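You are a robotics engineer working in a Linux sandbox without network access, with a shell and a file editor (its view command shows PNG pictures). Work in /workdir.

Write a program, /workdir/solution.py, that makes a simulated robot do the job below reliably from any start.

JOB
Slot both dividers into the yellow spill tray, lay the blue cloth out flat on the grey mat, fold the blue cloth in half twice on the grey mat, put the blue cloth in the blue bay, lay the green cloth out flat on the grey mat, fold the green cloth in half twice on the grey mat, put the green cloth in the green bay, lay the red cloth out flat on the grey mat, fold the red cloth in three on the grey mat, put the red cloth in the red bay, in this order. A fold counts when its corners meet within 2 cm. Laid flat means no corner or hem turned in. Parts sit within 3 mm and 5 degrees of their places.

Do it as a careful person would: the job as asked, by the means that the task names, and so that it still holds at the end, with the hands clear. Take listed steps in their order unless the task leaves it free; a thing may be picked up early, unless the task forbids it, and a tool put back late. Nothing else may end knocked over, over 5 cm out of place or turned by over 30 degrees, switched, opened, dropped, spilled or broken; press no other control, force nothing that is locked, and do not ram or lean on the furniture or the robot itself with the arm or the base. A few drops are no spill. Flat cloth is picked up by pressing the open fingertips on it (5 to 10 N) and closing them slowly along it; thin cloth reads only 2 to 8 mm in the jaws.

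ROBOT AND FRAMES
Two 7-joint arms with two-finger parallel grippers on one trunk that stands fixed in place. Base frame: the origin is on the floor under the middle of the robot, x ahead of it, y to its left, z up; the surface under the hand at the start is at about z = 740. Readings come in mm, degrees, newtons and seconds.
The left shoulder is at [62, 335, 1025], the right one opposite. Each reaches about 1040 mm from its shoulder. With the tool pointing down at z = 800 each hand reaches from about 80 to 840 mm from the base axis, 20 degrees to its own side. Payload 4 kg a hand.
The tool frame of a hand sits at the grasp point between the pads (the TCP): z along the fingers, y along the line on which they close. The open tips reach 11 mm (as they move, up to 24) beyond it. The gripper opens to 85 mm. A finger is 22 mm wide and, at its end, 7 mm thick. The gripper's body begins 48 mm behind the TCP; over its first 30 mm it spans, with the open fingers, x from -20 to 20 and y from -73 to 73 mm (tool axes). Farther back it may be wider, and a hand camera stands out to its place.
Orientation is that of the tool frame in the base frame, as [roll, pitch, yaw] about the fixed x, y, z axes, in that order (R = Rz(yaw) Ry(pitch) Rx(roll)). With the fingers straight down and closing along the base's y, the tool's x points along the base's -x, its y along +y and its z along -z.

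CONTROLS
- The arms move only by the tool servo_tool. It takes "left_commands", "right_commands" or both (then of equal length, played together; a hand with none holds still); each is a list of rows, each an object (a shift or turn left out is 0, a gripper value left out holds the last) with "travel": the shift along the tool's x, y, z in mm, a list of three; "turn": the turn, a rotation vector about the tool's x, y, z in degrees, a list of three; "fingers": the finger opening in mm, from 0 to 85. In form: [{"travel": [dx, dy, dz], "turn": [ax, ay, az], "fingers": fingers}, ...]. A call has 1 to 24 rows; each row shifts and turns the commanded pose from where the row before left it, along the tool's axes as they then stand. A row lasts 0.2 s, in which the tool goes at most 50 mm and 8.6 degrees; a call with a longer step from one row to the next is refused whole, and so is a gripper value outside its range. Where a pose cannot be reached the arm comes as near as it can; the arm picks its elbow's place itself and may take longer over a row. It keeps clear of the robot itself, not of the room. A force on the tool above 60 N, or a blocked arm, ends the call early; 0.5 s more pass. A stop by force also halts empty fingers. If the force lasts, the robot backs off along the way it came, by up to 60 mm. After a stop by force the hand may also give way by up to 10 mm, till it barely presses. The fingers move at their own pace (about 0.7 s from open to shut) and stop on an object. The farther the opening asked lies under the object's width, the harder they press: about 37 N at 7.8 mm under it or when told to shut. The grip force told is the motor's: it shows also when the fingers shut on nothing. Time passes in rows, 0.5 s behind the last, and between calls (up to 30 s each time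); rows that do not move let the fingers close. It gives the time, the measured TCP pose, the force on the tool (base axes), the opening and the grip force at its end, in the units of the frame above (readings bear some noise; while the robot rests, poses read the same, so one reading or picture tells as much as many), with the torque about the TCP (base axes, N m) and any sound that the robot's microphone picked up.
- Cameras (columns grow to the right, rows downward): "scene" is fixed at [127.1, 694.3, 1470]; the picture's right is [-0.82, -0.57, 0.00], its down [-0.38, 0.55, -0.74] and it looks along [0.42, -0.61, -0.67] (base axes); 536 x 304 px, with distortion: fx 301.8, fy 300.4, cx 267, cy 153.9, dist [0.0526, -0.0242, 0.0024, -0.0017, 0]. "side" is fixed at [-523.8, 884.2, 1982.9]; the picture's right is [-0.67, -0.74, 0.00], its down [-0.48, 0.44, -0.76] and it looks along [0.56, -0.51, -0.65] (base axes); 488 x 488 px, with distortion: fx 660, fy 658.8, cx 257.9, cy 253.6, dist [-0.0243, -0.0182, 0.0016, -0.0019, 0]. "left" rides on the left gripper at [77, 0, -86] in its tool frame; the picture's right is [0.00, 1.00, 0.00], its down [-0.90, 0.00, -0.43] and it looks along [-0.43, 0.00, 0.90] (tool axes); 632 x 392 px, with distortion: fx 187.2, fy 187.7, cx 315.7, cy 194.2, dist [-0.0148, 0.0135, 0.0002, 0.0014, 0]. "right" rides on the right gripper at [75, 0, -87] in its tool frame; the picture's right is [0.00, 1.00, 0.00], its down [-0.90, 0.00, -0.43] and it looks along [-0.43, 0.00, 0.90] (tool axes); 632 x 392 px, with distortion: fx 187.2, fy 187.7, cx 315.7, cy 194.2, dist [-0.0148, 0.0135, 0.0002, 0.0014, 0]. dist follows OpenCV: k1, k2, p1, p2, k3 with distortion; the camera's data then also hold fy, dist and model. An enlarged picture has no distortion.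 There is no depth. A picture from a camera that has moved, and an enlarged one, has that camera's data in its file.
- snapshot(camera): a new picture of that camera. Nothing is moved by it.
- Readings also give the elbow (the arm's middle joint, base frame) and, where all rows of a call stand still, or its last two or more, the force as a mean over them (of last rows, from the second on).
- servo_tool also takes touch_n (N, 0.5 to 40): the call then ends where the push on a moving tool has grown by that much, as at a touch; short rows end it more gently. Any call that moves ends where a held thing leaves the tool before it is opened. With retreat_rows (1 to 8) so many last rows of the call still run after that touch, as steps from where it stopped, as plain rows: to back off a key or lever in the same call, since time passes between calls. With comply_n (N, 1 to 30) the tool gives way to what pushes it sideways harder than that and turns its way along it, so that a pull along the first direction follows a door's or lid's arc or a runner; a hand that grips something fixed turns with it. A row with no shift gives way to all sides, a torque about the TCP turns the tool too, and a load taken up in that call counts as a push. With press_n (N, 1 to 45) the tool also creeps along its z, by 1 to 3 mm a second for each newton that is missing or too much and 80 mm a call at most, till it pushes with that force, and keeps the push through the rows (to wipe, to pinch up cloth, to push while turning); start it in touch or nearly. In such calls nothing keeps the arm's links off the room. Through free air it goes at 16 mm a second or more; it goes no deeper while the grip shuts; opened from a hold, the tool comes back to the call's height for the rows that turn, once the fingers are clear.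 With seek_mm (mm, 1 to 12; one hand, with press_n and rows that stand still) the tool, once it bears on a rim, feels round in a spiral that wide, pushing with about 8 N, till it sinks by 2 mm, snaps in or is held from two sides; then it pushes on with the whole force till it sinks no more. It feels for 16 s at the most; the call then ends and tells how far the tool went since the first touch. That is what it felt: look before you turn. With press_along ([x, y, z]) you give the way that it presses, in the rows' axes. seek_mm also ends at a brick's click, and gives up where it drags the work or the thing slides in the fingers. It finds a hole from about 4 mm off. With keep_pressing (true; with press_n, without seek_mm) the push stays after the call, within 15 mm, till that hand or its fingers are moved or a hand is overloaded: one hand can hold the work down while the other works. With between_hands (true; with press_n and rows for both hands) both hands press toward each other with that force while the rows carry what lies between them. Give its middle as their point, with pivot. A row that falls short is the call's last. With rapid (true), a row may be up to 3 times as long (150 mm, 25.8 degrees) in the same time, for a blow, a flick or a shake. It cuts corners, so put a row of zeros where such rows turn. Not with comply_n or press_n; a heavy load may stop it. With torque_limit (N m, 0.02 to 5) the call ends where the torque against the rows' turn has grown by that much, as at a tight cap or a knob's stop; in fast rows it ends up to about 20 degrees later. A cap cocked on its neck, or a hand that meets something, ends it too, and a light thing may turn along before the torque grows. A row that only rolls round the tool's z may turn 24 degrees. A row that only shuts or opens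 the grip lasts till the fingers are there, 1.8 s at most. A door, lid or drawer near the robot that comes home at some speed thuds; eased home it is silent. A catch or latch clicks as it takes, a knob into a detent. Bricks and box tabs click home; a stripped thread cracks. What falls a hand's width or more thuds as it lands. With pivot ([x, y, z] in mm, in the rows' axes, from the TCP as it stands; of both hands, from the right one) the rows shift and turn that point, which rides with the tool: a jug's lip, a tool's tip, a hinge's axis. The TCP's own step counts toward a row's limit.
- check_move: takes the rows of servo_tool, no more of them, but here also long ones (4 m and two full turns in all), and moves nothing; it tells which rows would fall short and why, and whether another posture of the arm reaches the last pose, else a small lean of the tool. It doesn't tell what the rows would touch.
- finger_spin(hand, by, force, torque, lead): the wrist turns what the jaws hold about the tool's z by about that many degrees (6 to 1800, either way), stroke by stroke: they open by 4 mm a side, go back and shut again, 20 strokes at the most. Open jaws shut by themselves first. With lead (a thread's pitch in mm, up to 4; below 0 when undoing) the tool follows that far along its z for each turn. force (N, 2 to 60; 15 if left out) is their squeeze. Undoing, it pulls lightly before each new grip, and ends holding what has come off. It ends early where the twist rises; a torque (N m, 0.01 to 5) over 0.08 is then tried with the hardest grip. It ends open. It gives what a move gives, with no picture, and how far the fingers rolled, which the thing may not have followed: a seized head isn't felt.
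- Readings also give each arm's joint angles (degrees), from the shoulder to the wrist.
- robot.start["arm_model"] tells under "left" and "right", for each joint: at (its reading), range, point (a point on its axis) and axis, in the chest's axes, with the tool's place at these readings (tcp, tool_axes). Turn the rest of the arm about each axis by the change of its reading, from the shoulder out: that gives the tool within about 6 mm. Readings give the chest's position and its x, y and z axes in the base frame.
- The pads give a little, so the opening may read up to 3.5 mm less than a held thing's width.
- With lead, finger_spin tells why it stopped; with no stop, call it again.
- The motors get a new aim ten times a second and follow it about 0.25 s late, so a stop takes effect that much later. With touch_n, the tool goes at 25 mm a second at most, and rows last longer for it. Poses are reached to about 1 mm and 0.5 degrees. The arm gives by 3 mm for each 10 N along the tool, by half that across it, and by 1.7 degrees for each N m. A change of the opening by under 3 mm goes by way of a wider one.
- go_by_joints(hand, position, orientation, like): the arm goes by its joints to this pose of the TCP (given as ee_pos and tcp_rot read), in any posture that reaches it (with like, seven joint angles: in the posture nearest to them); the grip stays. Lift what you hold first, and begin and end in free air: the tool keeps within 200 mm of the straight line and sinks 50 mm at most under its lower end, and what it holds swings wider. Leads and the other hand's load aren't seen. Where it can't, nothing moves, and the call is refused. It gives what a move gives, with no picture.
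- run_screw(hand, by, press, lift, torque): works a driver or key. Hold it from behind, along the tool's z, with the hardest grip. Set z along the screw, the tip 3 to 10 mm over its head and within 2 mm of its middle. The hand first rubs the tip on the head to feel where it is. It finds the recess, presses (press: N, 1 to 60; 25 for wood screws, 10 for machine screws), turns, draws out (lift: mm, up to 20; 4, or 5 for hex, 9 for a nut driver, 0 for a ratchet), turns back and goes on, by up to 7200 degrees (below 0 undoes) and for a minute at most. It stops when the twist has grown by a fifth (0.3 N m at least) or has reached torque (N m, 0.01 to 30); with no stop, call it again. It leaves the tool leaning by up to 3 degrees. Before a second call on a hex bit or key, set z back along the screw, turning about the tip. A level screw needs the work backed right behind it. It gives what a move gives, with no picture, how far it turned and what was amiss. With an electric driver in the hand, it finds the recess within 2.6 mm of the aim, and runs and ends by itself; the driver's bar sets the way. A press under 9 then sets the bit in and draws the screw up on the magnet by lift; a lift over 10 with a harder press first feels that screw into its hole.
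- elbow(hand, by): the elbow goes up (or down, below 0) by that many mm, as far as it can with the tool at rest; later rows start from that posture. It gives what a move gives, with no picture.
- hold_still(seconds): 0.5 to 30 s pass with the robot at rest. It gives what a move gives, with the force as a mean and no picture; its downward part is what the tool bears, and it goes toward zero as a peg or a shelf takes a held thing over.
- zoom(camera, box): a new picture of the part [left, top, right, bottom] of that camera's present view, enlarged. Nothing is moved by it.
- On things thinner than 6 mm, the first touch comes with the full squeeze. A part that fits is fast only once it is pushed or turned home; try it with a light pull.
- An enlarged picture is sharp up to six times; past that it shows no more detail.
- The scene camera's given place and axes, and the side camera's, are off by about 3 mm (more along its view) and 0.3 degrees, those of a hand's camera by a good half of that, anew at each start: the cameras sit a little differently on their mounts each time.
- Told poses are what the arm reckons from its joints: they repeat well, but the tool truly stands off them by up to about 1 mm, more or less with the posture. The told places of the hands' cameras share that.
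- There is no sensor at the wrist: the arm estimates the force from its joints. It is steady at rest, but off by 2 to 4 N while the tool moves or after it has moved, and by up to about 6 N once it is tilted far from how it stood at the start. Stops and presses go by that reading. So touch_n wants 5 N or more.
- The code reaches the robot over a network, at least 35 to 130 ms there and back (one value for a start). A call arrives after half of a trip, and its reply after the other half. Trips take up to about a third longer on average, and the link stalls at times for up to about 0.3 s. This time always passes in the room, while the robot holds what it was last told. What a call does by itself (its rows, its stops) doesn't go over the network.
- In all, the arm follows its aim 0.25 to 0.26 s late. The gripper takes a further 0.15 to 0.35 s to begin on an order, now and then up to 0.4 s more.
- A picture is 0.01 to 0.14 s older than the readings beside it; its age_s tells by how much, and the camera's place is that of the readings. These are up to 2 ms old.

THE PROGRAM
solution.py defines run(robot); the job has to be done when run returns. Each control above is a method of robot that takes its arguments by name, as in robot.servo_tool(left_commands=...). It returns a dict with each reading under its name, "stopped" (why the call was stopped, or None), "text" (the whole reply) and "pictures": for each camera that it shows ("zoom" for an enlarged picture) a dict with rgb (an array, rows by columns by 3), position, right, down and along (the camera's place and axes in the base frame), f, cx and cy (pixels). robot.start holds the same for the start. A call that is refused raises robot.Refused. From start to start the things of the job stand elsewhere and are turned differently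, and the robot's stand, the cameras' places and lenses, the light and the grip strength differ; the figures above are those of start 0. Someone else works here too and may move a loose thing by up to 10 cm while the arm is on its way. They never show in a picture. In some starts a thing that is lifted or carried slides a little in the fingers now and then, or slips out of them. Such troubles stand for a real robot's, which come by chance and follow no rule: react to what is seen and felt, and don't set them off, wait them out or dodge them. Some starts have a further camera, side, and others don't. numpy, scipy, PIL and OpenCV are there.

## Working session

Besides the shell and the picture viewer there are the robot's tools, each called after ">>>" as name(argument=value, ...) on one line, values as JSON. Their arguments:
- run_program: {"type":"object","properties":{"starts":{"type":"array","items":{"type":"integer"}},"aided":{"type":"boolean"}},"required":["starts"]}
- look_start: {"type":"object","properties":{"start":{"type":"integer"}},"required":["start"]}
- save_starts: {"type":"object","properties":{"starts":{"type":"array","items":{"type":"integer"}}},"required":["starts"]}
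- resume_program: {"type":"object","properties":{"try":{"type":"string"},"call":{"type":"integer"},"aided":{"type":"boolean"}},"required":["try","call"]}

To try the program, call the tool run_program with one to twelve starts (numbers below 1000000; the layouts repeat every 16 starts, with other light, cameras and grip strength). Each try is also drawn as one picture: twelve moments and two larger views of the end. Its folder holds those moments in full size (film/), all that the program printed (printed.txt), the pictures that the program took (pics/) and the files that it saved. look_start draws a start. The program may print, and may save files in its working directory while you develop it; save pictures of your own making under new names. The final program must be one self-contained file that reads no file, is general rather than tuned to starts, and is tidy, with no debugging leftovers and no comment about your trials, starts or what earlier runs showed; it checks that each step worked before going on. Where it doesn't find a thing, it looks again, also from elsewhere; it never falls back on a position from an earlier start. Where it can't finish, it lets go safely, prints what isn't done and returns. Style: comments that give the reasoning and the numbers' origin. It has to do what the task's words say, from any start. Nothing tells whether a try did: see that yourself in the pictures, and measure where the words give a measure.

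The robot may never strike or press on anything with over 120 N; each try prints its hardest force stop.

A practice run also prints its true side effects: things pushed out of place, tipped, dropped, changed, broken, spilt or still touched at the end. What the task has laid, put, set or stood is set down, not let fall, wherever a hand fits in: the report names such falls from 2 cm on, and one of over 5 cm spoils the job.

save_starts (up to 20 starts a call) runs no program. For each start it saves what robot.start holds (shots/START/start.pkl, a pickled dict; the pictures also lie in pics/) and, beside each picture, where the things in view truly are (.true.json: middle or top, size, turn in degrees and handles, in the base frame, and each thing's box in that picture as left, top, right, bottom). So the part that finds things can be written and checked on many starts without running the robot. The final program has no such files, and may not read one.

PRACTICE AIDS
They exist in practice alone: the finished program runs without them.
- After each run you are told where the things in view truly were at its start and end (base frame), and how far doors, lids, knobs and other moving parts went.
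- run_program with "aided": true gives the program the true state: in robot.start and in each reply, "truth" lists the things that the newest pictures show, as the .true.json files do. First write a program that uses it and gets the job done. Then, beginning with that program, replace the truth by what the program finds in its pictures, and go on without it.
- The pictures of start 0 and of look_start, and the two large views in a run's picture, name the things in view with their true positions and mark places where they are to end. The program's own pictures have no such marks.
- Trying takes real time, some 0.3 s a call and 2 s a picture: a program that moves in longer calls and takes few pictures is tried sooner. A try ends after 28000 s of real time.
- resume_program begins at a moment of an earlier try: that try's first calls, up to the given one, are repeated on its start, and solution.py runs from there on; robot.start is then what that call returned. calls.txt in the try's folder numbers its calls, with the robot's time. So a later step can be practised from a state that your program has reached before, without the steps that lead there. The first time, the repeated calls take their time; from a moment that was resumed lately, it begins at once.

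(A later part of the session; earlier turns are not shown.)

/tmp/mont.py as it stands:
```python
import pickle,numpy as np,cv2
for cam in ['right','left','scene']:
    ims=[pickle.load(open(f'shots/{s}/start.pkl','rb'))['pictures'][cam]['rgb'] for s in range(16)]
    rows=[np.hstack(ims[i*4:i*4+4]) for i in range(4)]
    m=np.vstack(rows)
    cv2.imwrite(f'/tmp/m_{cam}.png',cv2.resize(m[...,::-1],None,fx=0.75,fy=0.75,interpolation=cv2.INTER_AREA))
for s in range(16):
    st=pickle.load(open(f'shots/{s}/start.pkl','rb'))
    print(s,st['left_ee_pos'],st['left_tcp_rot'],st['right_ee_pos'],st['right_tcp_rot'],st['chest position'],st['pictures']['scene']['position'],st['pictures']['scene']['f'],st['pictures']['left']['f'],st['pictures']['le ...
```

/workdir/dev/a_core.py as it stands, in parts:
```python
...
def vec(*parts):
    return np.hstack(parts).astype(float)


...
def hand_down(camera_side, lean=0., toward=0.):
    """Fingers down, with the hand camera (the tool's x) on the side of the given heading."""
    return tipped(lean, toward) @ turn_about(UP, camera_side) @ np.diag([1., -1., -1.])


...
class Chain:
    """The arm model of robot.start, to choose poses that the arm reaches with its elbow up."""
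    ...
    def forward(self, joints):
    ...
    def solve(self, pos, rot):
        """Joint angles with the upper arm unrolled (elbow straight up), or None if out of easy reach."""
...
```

```bash
cd /workdir; cat dev/b_cloth_see.py; cat dev/dbg.py; cat dev/xlib.py; cat dev/x2.py; cat dev/show.py; cat dev/data.py
```

```text
# ---------------------------------------------------------------- seeing cloth

def tints(rgb):
    """Log colour ratios red/green and blue/green, with the cast of the white and grey surfaces taken out."""
    logs = np.log(cv2.GaussianBlur(rgb.astype(np.float32), (0, 0), 0.7) + 6)
    ratios = np.stack([logs[..., 0] - logs[..., 1], logs[..., 2] - logs[..., 1]], -1)
    plain = (np.abs(ratios) < 0.3).all(-1) & (rgb[..., 1] > 60) & (rgb.max(-1) < 250)
    return ratios - (np.median(ratios[plain], axis=0) if plain.sum() > 100 else 0)


def colour_strength(rgb, colour):
    """How strongly each pixel shows the colour: near 0 on table and mat, near 1 on the thing."""
    red, blue = np.moveaxis(tints(rgb), -1, 0)
    if colour == 'blue':
        return np.minimum((blue - red) / 1.1, np.minimum(-red / 0.45, blue / 0.25))
    if colour == 'green':
        return np.minimum(-red / 0.6, -blue / 0.35)
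    if colour == 'red':
        return np.minimum(red / 0.85, (red + 2 * blue) / 0.6)
    return np.minimum(-blue / 0.8, (red + 0.3) / 0.3) * (red < -blue)


def resample(points, spacing):
    closed = np.vstack([points, points[:1]])
    run = vec(0, np.cumsum(np.linalg.norm(np.diff(closed, axis=0), axis=1)))
    at = np.linspace(0, run[-1], max(int(run[-1] / spacing), 8), endpoint=False)
    return np.stack([np.interp(at, run, closed[:, k]) for k in (0, 1)], -1)


def fit_line(points):
    """Middle, direction (first point to last) and greatest deviation of the best line."""
    middle = points.mean(0)
    direction = np.linalg.svd(points - middle, full_matrices=False)[2][0]
    direction = direction * np.sign(direction @ (points[-1] - points[0]) + 1e-9)
    return middle, direction, np.abs((points - middle) @ normal(direction)).max()


def crossing(p, u, q, v):
    return p + u * ((q - p) @ normal(v)) / (u @ normal(v) + 1e-12)


class Shape:
    """A cloth's outline on the table: points 1 mm apart, counter-clockwise seen from above."""

    def __init__(self, plan, mask):
        self.plan, self.mask = plan, mask
        contour = max(cv2.findContours(mask.astype(np.uint8), cv2.RETR_EXTERNAL, cv2.CHAIN_APPROX_NONE)[0], key=len)
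        points = ndimage.gaussian_filter1d(plan.to_mm(contour[:, 0]), 1.2, axis=0, mode='wrap')
        area = cv2.contourArea(points.astype(np.float32), True)
        self.outline = resample(points if area > 0 else points[::-1], 1.)
        self.area = abs(area)
        self.centre = plan.xy[mask].mean(0)

    def stretch(self, index, start, end):
        return self.outline[np.arange(index + start, index + end, np.sign(end - start)) % len(self.outline)]

    def shadow(self, index, start, end):
        """How much darker the ground is just beside this stretch of outline than 12 to 16 mm farther out.
        A single layer lying flat casts next to no shadow; a fold stands some mm high and does."""
        points = self.stretch(index, min(start, end), max(start, end))
        out = -normal(fit_line(points)[1])
        grid = points[:, None] + vec(2.5, 3.5, 4.5, 14, 16, 18)[:, None] * out
        grey = sample(self.plan.pic, np.dstack([grid, np.full(grid.shape[:2], self.plan.z)]))[0].astype(float).sum(-1)
        return float(np.median(1 - grey[:, :3].mean(1) / grey[:, 3:].mean(1)))

    def straight_run(self, index, way, slack=3.5):
        """How far (mm) the outline runs straight from this point, forward (1) or backward (-1)."""
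        length = 12
        while length < len(self.outline) // 2:
            points = self.stretch(index, 3 * way, (length + 4) * way)
            if np.abs((points - points[0]) @ normal(unit(points[-1] - points[0]))).max() > slack + 0.015 * length:
                break
            length += 4
        return length

    def corners(self):
        """The outline's convex corners, with what tells the cloth's own corners from those of folds."""
        def bend(span):
            before, after = self.outline - np.roll(self.outline, span, 0), np.roll(self.outline, -span, 0) - self.outline
            return np.degrees(np.arctan2(before[:, 0] * after[:, 1] - before[:, 1] * after[:, 0], (before * after).sum(1)))
        turning = bend(8) + bend(4)
        found = []
        for i in np.flatnonzero((turning == ndimage.maximum_filter1d(turning, 21, mode='wrap')) & (bend(8) > 28)):
            (p, u, rough_u), (q, v, rough_v) = fit_line(self.stretch(i, -3, -22)), fit_line(self.stretch(i, 3, 22))
            tip = crossing(p, u, q, v)
            if norm(tip - self.outline[i]) > 12:
                tip = self.outline[i]
            found.append(dict(index=i, tip=tip, sides={-1: u, 1: v}, angle=np.degrees(np.arccos(np.clip(u @ v, -1, 1))),
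                              blunt=np.linalg.norm(self.stretch(i, -6, 7) - tip, axis=1).min(), rough=max(rough_u, rough_v),
                              runs={w: self.straight_run(i, w) for w in (-1, 1)},
                              shadows={w: self.shadow(i, 5 * w, 30 * w) for w in (-1, 1)}))
        return found


def find_cloth(pic, colour, low, high, z, keep_out=None):
    """The largest patch of the colour within the bounds, or None. keep_out masks places by their xy."""
    plan = Plan(pic, low, high, z, 0.5)
    strength = sample(pic, np.dstack([plan.xy, np.full(plan.seen.shape, z)]), colour_strength(pic['rgb'], colour))[0]
    mask = (strength > 0.42) & plan.seen
    if keep_out is not None:
        mask &= ~keep_out(plan.xy)
    mask = cv2.morphologyEx(mask.astype(np.uint8), cv2.MORPH_CLOSE, np.ones((5, 5)))
    labels, count = ndimage.label(ndimage.binary_fill_holes(mask))
    if not count:
        return None
    sizes = np.bincount(labels.ravel())[1:] * plan.cell ** 2
    # Even a tight heap covers a tenth of the cloth's area.
    return Shape(plan, labels == sizes.argmax() + 1) if sizes.max() > 3000 else None

# ======== DEV ONLY
import pickle, time, os, re, traceback
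np.set_printoptions(precision=1, suppress=True, linewidth=200)
TRUTH = {}; T0 = time.time(); NPIC = [0]; TAG = ['']
LOG = open('log.txt', 'w')
def log(*a):
    print('%4.0f' % (time.time() - T0), *a, file=LOG, flush=True)
_call = Rig.call
def call(self, control, **kw):
    r = _call(self, control, **kw)
    self.n = getattr(self, 'n', 0) + 1
    for t in r.get('truth') or []: TRUTH[t['name']] = t
    ex = [l for l in r['text'].split('\n') if not l.startswith(('left_', 'right_', 'chest', 'time_s', 'taken', 'stops so')) and 'joints allow' not in l and 'of its own' not in l]
    if control in ('zoom', 'snapshot'):
        pic = list(r['pictures'].values())[0]
        pickle.dump(dict(pic=pic, truth=r.get('truth'), tag=TAG[0], reply={k: v for k, v in self.reply.items() if k not in ('pictures', 'text', 'truth')}), open('p%03d.pkl' % self.n, 'wb'))
        log('#%d' % self.n, control, kw['camera'], TAG[0])
    else:
        hs = [h for h in HANDS if h + '_commands' in kw or kw.get('hand') == h]
        log('#%d' % self.n, 't=%.1f' % r['time_s'], {k: v for k, v in kw.items() if 'commands' not in k and k not in ('position', 'orientation', 'like')} or '', *['%s p=%s F=%s gap=%s q=%s' % (h[0].upper(), self.pos(h), self.force(h), self.gap(h), np.round(r[h + '_joint angles']).astype(int)) for h in hs], ('!! ' + ' | '.join(ex)) if ex else '')
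    return r
Rig.call = call
def dev_start(robot):
    if 'arm_model' not in robot.start:
        log('resumed', list(robot.start))
    for t in robot.start.get('truth') or []: TRUTH[t['name']] = t
    log(os.getcwd())
def tc(c): return np.array(TRUTH[c + ' cloth']['own_corners'], float)
def grasp_pose(rig, h, xy, closing, z, prefer=None):
    out = rig.outward(h, xy)
    prefer = out if prefer is None else prefer
    side = prefer + wrap(closing + 90 - prefer, 180)
    for lean in (0, 6, 12, 18, 24, 30):
        rot = hand_down(side, lean, out)
        pos = vec(xy, z) - 24 * rot[:, 2]
        if rig.reaches(h, pos, rot): return pos, rot
    raise Trouble('reach')
def pinch(rig, spec, width=40, force=7, prefer={}, z=741, lean=None):
    G = {h: grasp_pose(rig, h, xy, c, z, prefer.get(h)) for h, (xy, c) in spec.items()}
    if lean:
        G = {h: (p + 24 * r[:, 2] - 24 * (tipped(*lean) @ r)[:, 2] + [0, 0, 11 * np.sin(np.radians(abs(lean[0])))], tipped(*lean) @ r) for h, (p, r) in G.items()}
    rig.move({h: [(vec(p[:2], max(830, min(rig.pos(h)[2], 880))), r), (p + [0, 0, 2], r)] for h, (p, r) in G.items()}, fingers=width)
    rig.set_fingers(spec, *[width] * 6, press_n=force)
    rig.play({h: [{'fingers': 0., 'travel': [0, 0, .01]}] + [{'travel': [0, 0, .01]}] * 4 for h in spec}, press_n=force)
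def look(rig, c, X, half=190, h='left'):
    o = 'right' if h == 'left' else 'left'
    rig.move({h: rig.view_pose(h, X, 400, 0), o: (vec(X[0], X[1] - 280 * (1 if o == 'right' else -1), 930), hand_down(0))}, fingers=85)
    p = rig.close_up(h, ring(X, half, 741)); K = tc(c); log(c, K.tolist(), TRUTH[c + ' cloth']['lies_open'], TRUTH[c + ' cloth']['top_z'], 'edges', np.linalg.norm(K - np.roll(K, 1, 0), axis=1))
    return p
def intool(rig, c, hs):
    K = tc(c)
    log('   corner in tool', *['%s %s' % (h, rig.rot(h).T @ (K[np.argmin(np.linalg.norm(K - rig.pos(h), axis=1))] - rig.pos(h))) for h in hs])
def startno(): return int(re.findall(r'\d+', os.getcwd())[-1])
def lay2(rig, c, mat, iL, iR, L, inset, width, steps, mode):
    K = tc(c)[:, :2]; ctr = vec(TRUTH[c + ' cloth']['centre'])[:2]
    spec = {}; e = unit(K[iL] - K[iR]); n = normal(e) * np.sign(normal(e) @ (ctr - K[iL]))
    for h, i, s in (('left', iL, -1), ('right', iR, 1)):
        if mode == 'diag':
            d = unit(ctr - K[i]); spec[h] = (K[i] + inset * d, heading(d)); side = (inset + width / 2) * .35
        elif mode == 'perp':
            spec[h] = (K[i] + inset * n + 14 * s * e, heading(n)); side = 14
        elif mode == 'edge':
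            spec[h] = (K[i] + 12 * n + inset * s * e, heading(e)); side = max(inset, 10)
    pinch(rig, spec, width, prefer={'left': 45, 'right': -45})
    half = L / 2 - side - 3
    R = {'diag': {'left': hand_down(90+45), 'right': hand_down(-90-45)}, 'perp': {'left': hand_down(90), 'right': hand_down(-90)}, 'edge': {'left': hand_down(0), 'right': hand_down(0)}}[mode]
    if mode == 'diag': R = {'left': hand_down(90), 'right': hand_down(-90)}
    def at(x, z): return {h: (vec(x, mat[1] + s * half, z), R[h]) for h, s in (('left', 1), ('right', -1))}
    def way(*ps): return {h: [p[h] for p in ps] for h in HANDS}
    rig.move(way({h: (vec(rig.pos(h)[:2], 900), None) for h in HANDS}, at(mat[0] - 180, 765 + L + 15)), step=45)
    intool(rig, c, HANDS)
    xe = mat[0] + L / 2 - 15
    rig.move(way(at(mat[0] - 160, 765 + L - 20), at(xe - 40, 810), at(xe, 785), at(xe, 769)), step=35)
    rig.set_fingers(HANDS, width)
    rig.move({h: (rig.pos(h) + [0, 0, 70], None) for h in HANDS})
def run(robot):
    dev_start(robot); rig = Rig(robot)
    n = startno() // 16
    mat = vec(TRUTH['grey mat']['top']); c = 'blue'
    rig.reset_posture('left', vec(mat[0], 300, 1000), hand_down(0))
    rig.reset_posture('right', vec(mat[0], -200, 1000), hand_down(0))
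    lay2(rig, c, mat, 3, 2, 230, 20, 40, 3, 'diag')
    look(rig, c, mat)
    V = [[(28, 40, 1, 'diag'), (12, 40, 3, 'diag'), (4, 40, 3, 'diag')],
         [(24, 40, 3, 'perp'), (10, 40, 3, 'perp'), (2, 40, 3, 'perp')],
         [(24, 40, 3, 'edge'), (10, 40, 3, 'edge'), (2, 40, 3, 'edge')]][n % 3]
    for v in V:
        TAG[0] = str(v); log('VARIANT', v)
        K = tc(c); far = np.argsort(-K[:, 0])[:2]; far = far[np.argsort(-K[far, 1])]
        lay2(rig, c, mat, far[0], far[1], 230, *v)
        look(rig, c, mat)
import sys,pickle,glob,os; sys.path.insert(0,'/workdir/dev')
from a_core import *
# usage: show.py cols size files...   (map view: far = up, left = left)
cols,size=int(sys.argv[1]),int(sys.argv[2]); ims=[]
for f in sys.argv[3:]:
    D=pickle.load(open(f,'rb')); p=D['pic']
    if os.environ.get('RAW'):
        im=p['rgb'][...,::-1].copy(); im=cv2.resize(im,(size,size*392//632),interpolation=cv2.INTER_AREA)
    else:
        H,W=p['rgb'].shape[:2]
        ray=p['along']+p['right']*(W/2-p['cx'])/p['f']+p['down']*(H/2-p['cy'])/p['f']
        t=(741-p['position'][2])/ray[2]; c=p['position']+t*ray; half=float(os.environ.get('HALF',0)) or abs(t)*H/p['f']/2*1.05
        pl=Plan(p,c[:2]-half,c[:2]+half,742,2*half/size)
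        im=np.ascontiguousarray((pl.rgb*pl.seen[...,None])[:size,:size].transpose(1,0,2)[::-1,::-1,::-1])
        for t in D.get('truth') or []:
            if 'own_corners' in t:
                for k,X in enumerate(np.array(t['own_corners'],float)):
                    X=p['position']+(X-p['position'])*(742-p['position'][2])/(X[2]-p['position'][2])
                    u=pl.to_px(X); q=(int(size-1-u[1]),int(size-1-u[0]))
                    cv2.circle(im,q,6,(0,255,255),1); cv2.putText(im,str(k),(q[0]+6,q[1]-6),0,.45,(0,255,255),1)
    s=f.split('/')[-2].split('_')[-1][5:]+':'+f.split('/')[-1][1:-4]+' '+str(D.get('tag',''))
    cv2.putText(im,s,(3,14),0,0.45,(0,0,0),3);cv2.putText(im,s,(3,14),0,0.45,(255,255,255),1)
    ims.append(im)
H=max(i.shape[0] for i in ims);W=max(i.shape[1] for i in ims)
m=np.zeros(((len(ims)+cols-1)//cols*H,cols*W,3),np.uint8)
for k,i in enumerate(ims): m[k//cols*H:k//cols*H+i.shape[0],k%cols*W:k%cols*W+i.shape[1]]=i
cv2.imwrite('/tmp/m.png',m)
import pickle,glob,os,re
exec(open('/workdir/dev/a_core.py').read()); exec(open('/workdir/dev/b_cloth_see.py').read())
def samples(extra=()):
    for s in (0,1,2,5,9,13):
        D=pickle.load(open(f'/workdir/runs/004_start{s}/data.pkl','rb'))
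        for c in ('blue','green','red'): yield f'4/{s}{c}',D[c],c,D['T'][c+' cloth']
    for f in sorted(glob.glob('/workdir/runs/00[568]_*/p*.pkl'))+[f for e in extra for f in sorted(glob.glob(e))]:
        D=pickle.load(open(f,'rb')); p=D['pic']
        if 'dist' in p or not D['truth']: continue
        ray=p['along']+p['right']*(316-p['cx'])/p['f']+p['down']*(196-p['cy'])/p['f']; c=p['position']+ray*(741-p['position'][2])/ray[2]
        ts=[t for t in D['truth'] if 'own_corners' in t]
        if not ts: continue
        t=min(ts,key=lambda t:norm(vec(t['centre'])-c))
        if norm(vec(t['centre'])-c)<150: yield '/'.join(re.findall(r'\d+',f)),p,t['name'].split()[0],t
```

```bash
cd /workdir; cat shots/0/pics/*scene.true.json | python3 -c "
import json,sys
d=json.load(sys.stdin)
for t in (d if isinstance(d,list) else d.get('things',d)): print(t)
"; ls shots/0 shots/0/pics runs/002_start0/pics; cat dev/x3.py; cat dev/mont.py; cat dev/zs.sh
```

```text
{'name': 'long divider', 'centre': [787.0, -132.0, 760.0], 'size': [340.0, 16.0, 40.0], 'yaw': -90.0, 'tilt': 0, 'foot_top_z': [740.0, 780.0], 'box': [233, 90, 273, 129]}
{'name': 'short divider', 'centre': [673.0, -217.0, 765.0], 'size': [164.0, 4.0, 40.0], 'yaw': -84.0, 'tilt': 0, 'foot_top_z': [745.0, 785.0], 'box': [274, 97, 293, 124]}
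{'name': 'blue cloth', 'centre': [387.0, 435.0, 757.0], 'corners': [[501.0, 435.0, 748.0], [359.0, 516.0, 762.0], [309.0, 440.0, 747.0], [398.0, 325.0, 743.0]], 'top_z': 795.0, 'own_corners': [[378.0, 500.0, 741.0], [314.0, 404.0, 743.0], [398.0, 325.0, 743.0], [471.0, 517.0, 741.0]], 'lies_open': 0.36, 'box': [191, 239, 271, 309]}
{'name': 'grey mat', 'top': [425.0, 60.0, 741.0], 'size': [330.0, 300.0], 'yaw': -90.0}
{'name': 'blue bay', 'top': [369.0, -222.0, 744.0], 'size': [164.0, 167.0], 'yaw': -90.0}
{'name': 'green cloth', 'centre': [704.0, 400.0, 755.0], 'corners': [[760.0, 340.0, 753.0], [756.0, 462.0, 742.0], [620.0, 463.0, 741.0], [600.0, 391.0, 743.0]], 'top_z': 788.0, 'own_corners': [[713.0, 438.0, 741.0], [775.0, 392.0, 741.0], [700.0, 462.0, 773.0], [620.0, 463.0, 741.0]], 'lies_open': 0.26, 'box': [135, 184, 191, 236]}
{'name': 'green bay', 'top': [540.0, -222.0, 744.0], 'size': [164.0, 167.0], 'yaw': -90.0}
{'name': 'red cloth', 'centre': [686.0, 115.0, 758.0], 'corners': [[771.0, 69.0, 741.0], [664.0, 231.0, 742.0], [611.0, 129.0, 760.0], [754.0, 19.0, 741.0]], 'top_z': 790.0, 'own_corners': [[669.0, 129.0, 741.0], [765.0, 20.0, 742.0], [666.0, 57.0, 781.0], [664.0, 231.0, 742.0]], 'lies_open': 0.27, 'box': [213, 141, 245, 183]}
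{'name': 'red bay', 'top': [455.0, -374.0, 744.0], 'size': [132.0, 338.0], 'yaw': -90.0}
{'name': 'spill tray', 'centre': [455.0, -290.0, 757.0], 'size': [312.0, 350.0, 34.0], 'yaw': -90.0, 'tilt': 0, 'foot_top_z': [740.0, 774.0], 'box': [282, 89, 379, 162]}
{'name': 'divider stand', 'centre': [694.0, -214.0, 748.0], 'size': [140.0, 70.0, 17.0], 'yaw': -84.0, 'tilt': 0, 'foot_top_z': [740.0, 757.0], 'box': [264, 102, 293, 124]}
runs/002_start0/pics:
000_left.json
000_left.png
000_right.json
000_right.png
000_scene.json
000_scene.png
000_side.json
000_side.png
002_right.json
002_right.png
004_right.json
004_right.png
005_zoom.json
005_zoom.png
008_right.json
008_right.png
010_right.json
010_right.png
011_zoom.json
011_zoom.png
014_right.json
014_right.png
015_zoom.json
015_zoom.png
017_right.json
017_right.png
018_zoom.json
018_zoom.png

shots/0:
pics
start.pkl

shots/0/pics:
000_left.json
000_left.png
000_left.true.json
000_right.json
000_right.png
000_right.true.json
000_scene.json
000_scene.png
000_scene.true.json
000_side.json
000_side.png
000_side.true.json
def run(robot):
    dev_start(robot); rig = Rig(robot)
    c = 'blue'; h = 'left'
    rig.reset_posture('left', vec(450, 350, 950), hand_down(0))
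    rig.snapshot('left')
    n = startno() // 16
    V = [[('A', 28, 40), ('B', 28, 40), ('C', 28, 40), ('D', 28, 40), ('E', 28, 40), ('F', 28, 40), ('G', 28, 40), ('B', 38, 60)],
         [('B', 12, 40), ('C', 12, 40), ('B', 20, 30), ('C', 20, 30), ('B', 4, 40), ('C', 4, 40), ('B', 20, 60), ('C', 20, 60)]][n % 2]
    for i, (m, inset, w) in enumerate(V):
        TAG[0] = '%s %d %d' % (m, inset, w); log('VARIANT', TAG[0])
        K = tc(c)[:, :2]; k = 3 - i % 2; ctr = vec(TRUTH[c + ' cloth']['centre'])[:2]
        d = unit(ctr - K[k]); p, r = grasp_pose(rig, h, K[k] + inset * d, heading(d), 741)
        log('corner', tc(c)[k])
        rig.move({h: [(vec(rig.pos(h)[:2], 830), None), (vec(p[:2], 830), r), (p + [0, 0, 3], r)]}, fingers=w)
        if m == 'A':
            rig.move({h: (p - [0, 0, 15], r)}, step=5, touch_n=5)
            rig.set_fingers([h], w, w, *np.arange(w - 4, -1, -4), 0, 0, press_n=7)
        if m == 'B':
            rig.set_fingers([h], *[w] * 8, press_n=7); rig.set_fingers([h], 0, press_n=7)
        if m == 'C':
            rig.set_fingers([h], *[w] * 8, press_n=7); rig.set_fingers([h], *np.linspace(w, 0, 5)[1:], press_n=7)
        if m == 'D':
            rig.move({h: (vec(p[:2], 762), r)}, step=5); rig.set_fingers([h], 0)
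        if m == 'E':
            rig.move({h: (vec(p[:2], 762), r)}, step=5); rig.set_fingers([h], *np.linspace(w, 0, 9)[1:])
        if m == 'F':
            rig.set_fingers([h], *[w] * 8, press_n=12); rig.set_fingers([h], 0, press_n=12)
        if m == 'G':
            rig.set_fingers([h], *[w] * 8, press_n=4); rig.set_fingers([h], 0, press_n=4)
        z = rig.pos(h)
        rig.move({h: (z + [0, 0, 35], None)}, step=20); intool(rig, c, [h])
        rig.close_up(h, rig.pos(h) + np.array([[0, 0, -30]]) + ring(vec(0, 0), 35, 0))
        rig.move({h: (z + [0, 0, 3], None)}, step=20)
        rig.set_fingers([h], w + 5)
import sys,cv2,numpy as np
# usage: mont.py out cols scale files...
out,cols,sc=sys.argv[1],int(sys.argv[2]),float(sys.argv[3])
ims=[]
for f in sys.argv[4:]:
    im=cv2.imread(f)
    im=cv2.resize(im,None,fx=sc,fy=sc,interpolation=cv2.INTER_AREA if sc<1 else cv2.INTER_CUBIC)
    cv2.putText(im,f.split('/')[-1][:-4],(3,14),0,0.45,(0,0,0),3);cv2.putText(im,f.split('/')[-1][:-4],(3,14),0,0.45,(255,255,255),1)
    ims.append(im)
H=max(i.shape[0] for i in ims);W=max(i.shape[1] for i in ims)
rows=(len(ims)+cols-1)//cols
m=np.zeros((rows*H,cols*W,3),np.uint8)
for k,i in enumerate(ims): m[k//cols*H:k//cols*H+i.shape[0],k%cols*W:k%cols*W+i.shape[1]]=i
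cv2.imwrite(out,m)
# list zoom pickles of the runs given
for d in "$@"; do grep ' zoom ' $d/log.txt | sed -E "s/.*#([0-9]+) .*/\1/" | xargs -r printf "$d/p%03d.pkl\n"; done
```

View /workdir/start0/pics/000_scene.png

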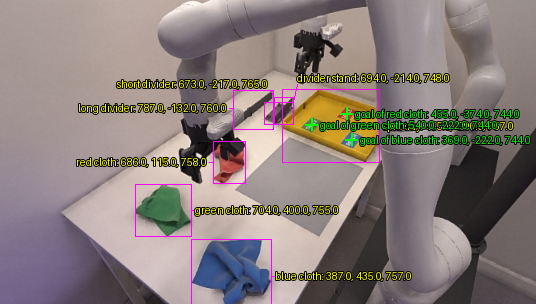

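View /workdir/start0/pics/000_side.png

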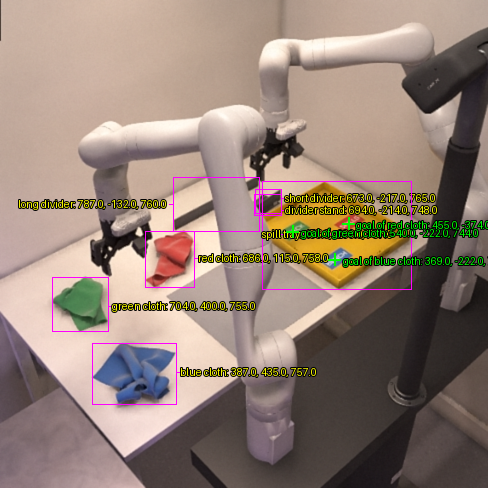

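```bash
cd /workdir; grep -h -E "VARIANT|corner in tool" runs/007_start1/log.txt runs/007_start17/log.txt | cut -c1-120 | paste - - ; for s in 9 25 41; do echo $s; grep -h -E "VARIANT|corner in tool|edges" runs/008_start$s/log.txt | cut -c1-220; done
```

```text
   8 VARIANT A 28 40	  43    corner in tool left [ 2.9 -5.7 30.4]
  50 VARIANT B 28 40	  84    corner in tool left [ 6.6 13.2 28.7]
  93 VARIANT C 28 40	 127    corner in tool left [-2.5 -7.3 31.5]
 134 VARIANT D 28 40	 163    corner in tool left [ 0.8  2.2 26.8]
 174 VARIANT E 28 40	 209    corner in tool left [-0.1 -7.8 30.7]
 222 VARIANT F 28 40	 257    corner in tool left [-4.2  8.2 34. ]
 271 VARIANT G 28 40	 323    corner in tool left [-1.6 -8.3 30.8]
 338 VARIANT B 38 60	 390    corner in tool left [-3.1  8.1 33.9]
   8 VARIANT B 12 40	  23    corner in tool left [ 1.9 -5.2 30. ]
  32 VARIANT C 12 40	  67    corner in tool left [ 3.8  0.5 20.2]
  73 VARIANT B 20 30	 106    corner in tool left [ 1.2 -4.8 30.5]
 114 VARIANT C 20 30	 134    corner in tool left [ 8.  13.1 28.4]
 143 VARIANT B 4 40	 163    corner in tool left [-3.4 -0.3 24.6]
 176 VARIANT C 4 40	 215    corner in tool left [ 0.8  0.8 21.9]
 238 VARIANT B 20 60	 270    corner in tool left [-0.6 -0.  23.7]
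 287 VARIANT C 20 60	 333    corner in tool left [-0.3  1.2 17.8]
9
 133    corner in tool left [-0.9  0.2 24.1] right [-1.   0.2 22.4]
 179 blue [[316.0, 287.0, 742.0], [283.0, 32.0, 742.0], [522.0, 15.0, 748.0], [537.0, 209.0, 742.0]] 0.8 768.0 edges [234.4 257.1 239.7 194.7]
 179 VARIANT (28, 40, 1, 'diag')
 271    corner in tool left [ 0.6 17.4 34.3] right [ 4.9 -0.1 36.3]
 315 blue [[325.0, 255.0, 742.0], [341.0, -3.0, 743.0], [527.0, 13.0, 743.0], [557.0, 207.0, 742.0]] 0.83 774.0 edges [236.9 258.5 186.7 196.3]
 315 VARIANT (12, 40, 3, 'diag')
 379    corner in tool left [ 8.3  0.3 24.4] right [-9.3 -0.  19.4]
 415 blue [[328.0, 167.0, 742.0], [378.0, -19.0, 742.0], [522.0, -41.0, 757.0], [570.0, 155.0, 742.0]] 0.68 769.0 edges [242.3 192.6 146.4 202.3]
 415 VARIANT (4, 40, 3, 'diag')
 455    corner in tool left [ 2.9  0.1 22. ] right [13.  -0.2 14.1]
 489 blue [[325.0, 220.0, 742.0], [363.0, -30.0, 743.0], [544.0, -24.0, 752.0], [546.0, 202.0, 742.0]] 0.8 765.0 edges [221.7 252.9 181.3 226.2]
25
  85    corner in tool left [-0.9 11.  29.8] right [-195.1  -10.3   25.9]
 121 blue [[328.0, 241.0, 758.0], [300.0, 306.0, 742.0], [321.0, 210.0, 763.0], [542.0, 205.0, 742.0]] 0.49 775.0 edges [217.6  72.6 100.5 222.1]
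 121 VARIANT (24, 40, 3, 'perp')
 191    corner in tool left [-12.4  -1.5  12.6] right [19.3 -1.6 34.3]
 249 blue [[369.0, 184.0, 743.0], [443.0, 165.0, 743.0], [547.0, 183.0, 776.0], [530.0, 16.0, 750.0]] 0.34 780.0 edges [232.8  76.4 110.6 169.9]
 249 VARIANT (10, 40, 3, 'perp')
 307    corner in tool left [ 9.3 -0.5 -1.9] right [  0.4 -10.2  30.2]
 361 blue [[369.0, 161.0, 743.0], [437.0, 161.0, 745.0], [536.0, 196.0, 787.0], [560.0, 36.0, 742.0]] 0.36 788.0 edges [228.3  68.  113.1 167.9]
 361 VARIANT (2, 40, 3, 'perp')
 409    corner in tool left [-2.1 -0.5  2.5] right [20.2  0.2 21.1]
 446 blue [[316.0, -12.0, 743.0], [316.0, 246.0, 742.0], [554.0, 218.0, 775.0], [539.0, 1.0, 747.0]] 0.88 775.0 edges [223.4 258.  241.9 219.3]
41
  79    corner in tool left [-0.9 12.  26.8] right [-195.9  -11.7   25.5]
 120 blue [[339.0, 221.0, 762.0], [323.0, 304.0, 741.0], [329.0, 79.0, 743.0], [543.0, 203.0, 742.0]] 0.57 774.0 edges [205.8  87.1 225.1 247.3]
 120 VARIANT (24, 40, 3, 'edge')
 212    corner in tool left [ 20.   27.9 125.5] right [-10.6  -9.9  25. ]
 271 blue [[437.0, 96.0, 742.0], [444.0, 228.0, 742.0], [397.0, 161.0, 745.0], [521.0, 52.0, 766.0]] 0.36 785.0 edges [ 97.8 132.2  81.9 166.4]
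 271 VARIANT (10, 40, 3, 'edge')
 325    corner in tool left [-19.  203.   17.4] right [-19.6  -0.1  18.7]
 364 blue [[406.0, -82.0, 741.0], [379.0, 39.0, 743.0], [329.0, -30.0, 742.0], [520.0, 5.0, 772.0]] 0.34 785.0 edges [146.7 124.   85.2 196.5]
 364 VARIANT (2, 40, 3, 'edge')
 422    corner in tool left [-26.4   5.1   8.2] right [ -27.  -199.8   10.5]
 457 blue [[412.0, 258.0, 779.0], [350.0, 219.0, 748.0], [417.0, 281.0, 774.0], [503.0, 193.0, 767.0]] 0.28 781.0 edges [112.5  79.5  94.9 123.2]
```

```bash
cd /workdir; python3 dev/show.py 4 330 $(bash dev/zs.sh runs/008_start9 runs/008_start25 runs/008_start41)
```

```text
(no output)
```

View /tmp/m.png

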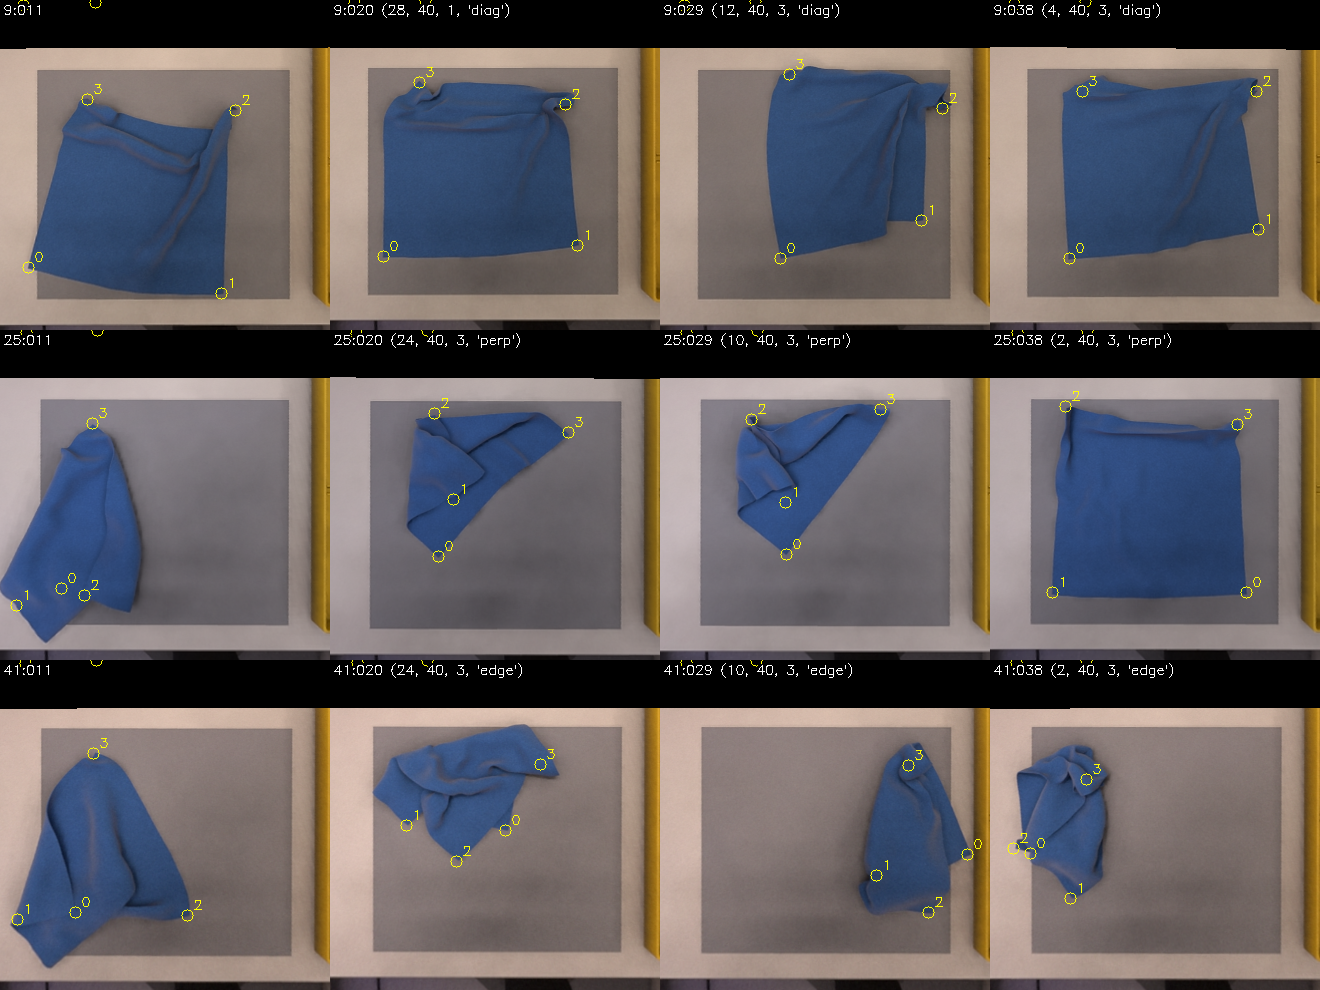

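```bash
cd /workdir; cat > /tmp/a.py <<'E'
import pickle,sys,time; sys.path.insert(0,'/workdir/dev')
from a_core import *
np.set_printoptions(precision=0,suppress=True)
S=pickle.load(open('shots/0/start.pkl','rb'))
print(list(S)); print(S['arm_model']['left']['range'])
c=Chain(S,'left'); t=time.time(); q=c.solve(vec(425,176,765),hand_down(90)); print(q,time.time()-t); print(c.forward(q)[2])
import json,glob
for s in range(16):
    d=json.load(open(f'shots/{s}/pics/000_scene.true.json')); T={}
    for f in glob.glob(f'shots/{s}/pics/*.true.json'):
        d=json.load(open(f))
        for t in (d if isinstance(d,list) else d['things']): T[t['name']]=t
    m=vec(T['grey mat']['top'])
    print(s,m[:2],*[(k[:3],(vec(T[k]['centre'])-m)[:2]) for k in ('blue cloth','green cloth','red cloth','long divider','short divider') if k in T], T['long divider']['yaw'],T['short divider']['yaw'])
E
python3 /tmp/a.py; python3 dev/mont.py /tmp/m.png 2 1 runs/002_start0/pics/00[258]_*.png runs/002_start0/pics/01[158]_zoom.png
```

```text
['stopped', 'text', 'time_s', 'left_ee_pos', 'left_tcp_rot', 'left_contact_force', 'left_torque', 'left_finger_gap', 'left_finger_force', 'left_joint angles', 'left_elbow', 'right_ee_pos', 'right_tcp_rot', 'right_contact_force', 'right_torque', 'right_finger_gap', 'right_finger_force', 'right_joint angles', 'right_elbow', 'chest position', 'chest axes', 'pictures', 'arm_model']
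[[-175.0, 175.0], [-126.0, 126.0], [-175.0, 175.0], [2.0, 145.0], [-175.0, 175.0], [-117.0, 117.0], [-175.0, 175.0]]
[  23.   38.    0.  116.   -0.   26. -113.] 0.0022077560424804688
[[  60.  330.  897.]
 [  62.  335. 1025.]
 [ 184.  291. 1191.]
 [ 301.  235. 1357.]
 [ 382.  194. 1170.]
 [ 425.  176. 1074.]
 [ 425.  176.  907.]]
0 [425.  60.] ('blu', array([-38., 375.])) ('gre', array([279., 340.])) ('red', array([261.,  55.])) ('lon', array([ 362., -192.])) ('sho', array([ 248., -277.])) -90.0 -84.0
1 [475.  10.] ('blu', array([-30., 383.])) ('gre', array([222., 323.])) ('red', array([282.,  96.])) ('lon', array([ 296., -291.])) ('sho', array([ 254., -277.])) -108.0 -108.0
2 [475. -40.] ('blu', array([-52., 375.])) ('gre', array([316., 312.])) ('red', array([237.,  49.])) ('lon', array([ 283., -259.])) ('sho', array([ 239., -255.])) -95.0 -95.0
3 [475.  10.] ('blu', array([-33., 303.])) ('gre', array([248., 332.])) ('red', array([246.,  78.])) ('lon', array([ 306., -319.])) ('sho', array([ 264., -306.])) -108.0 -108.0
4 [375. 110.] ('blu', array([ 12., 326.])) ('gre', array([289., 260.])) ('red', array([235.,  66.])) ('lon', array([ 376., -274.])) ('sho', array([ 248., -275.])) -78.0 -87.0
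5 [475.  10.] ('blu', array([-27., 340.])) ('gre', array([211., 353.])) ('red', array([325.,  89.])) ('lon', array([ 414., -289.])) ('sho', array([ 252., -257.])) -86.0 -96.0
6 [425.  60.] ('blu', array([  2., 390.])) ('gre', array([323., 332.])) ('red', array([240.,  38.])) ('lon', array([ 390., -277.])) ('sho', array([ 263., -295.])) 76.0 -99.0
7 [475.  60.] ('blu', array([-20., 343.])) ('gre', array([284., 323.])) ('red', array([226.,  58.])) ('lon', array([ 406., -301.])) ('sho', array([ 249., -186.])) 80.0 -86.0
8 [475.  10.] ('blu', array([-11., 309.])) ('gre', array([240., 346.])) ('red', array([248., 122.])) ('lon', array([ 392., -312.])) ('sho', array([ 253., -280.])) 117.0 -90.0
9 [425. 110.] ('blu', array([-21., 281.])) ('gre', array([312., 328.])) ('red', array([279.,  68.])) ('lon', array([ 386., -263.])) ('sho', array([ 266., -274.])) -128.0 -94.0
10 [425.  10.] ('blu', array([ -2., 317.])) ('gre', array([265., 266.])) ('red', array([288.,  40.])) ('lon', array([ 385., -245.])) ('sho', array([ 258., -209.])) 65.0 -108.0
11 [425. -40.] ('blu', array([-18., 298.])) ('gre', array([251., 345.])) ('red', array([310.,  23.])) ('lon', array([ 401., -230.])) ('sho', array([ 247., -192.])) 65.0 -95.0
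12 [475.  10.] ('blu', array([-48., 351.])) ('gre', array([214., 256.])) ('red', array([279.,  52.])) ('lon', array([ 375., -286.])) ('sho', array([ 245., -234.])) 89.0 -84.0
13 [425.  10.] ('blu', array([-32., 301.])) ('gre', array([311., 282.])) ('red', array([283.,  19.])) ('lon', array([ 469., -240.])) ('sho', array([ 261., -245.])) 89.0 -113.0
14 [425.  60.] ('blu', array([-13., 301.])) ('gre', array([226., 303.])) ('red', array([243.,  79.])) ('lon', array([ 403., -192.])) ('sho', array([ 245., -308.])) 102.0 -84.0
15 [425.  10.] ('blu', array([-73., 297.])) ('gre', array([282., 340.])) ('red', array([266., 102.])) ('lon', array([ 357., -220.])) ('sho', array([ 314., -228.])) -78.0 -78.0
```

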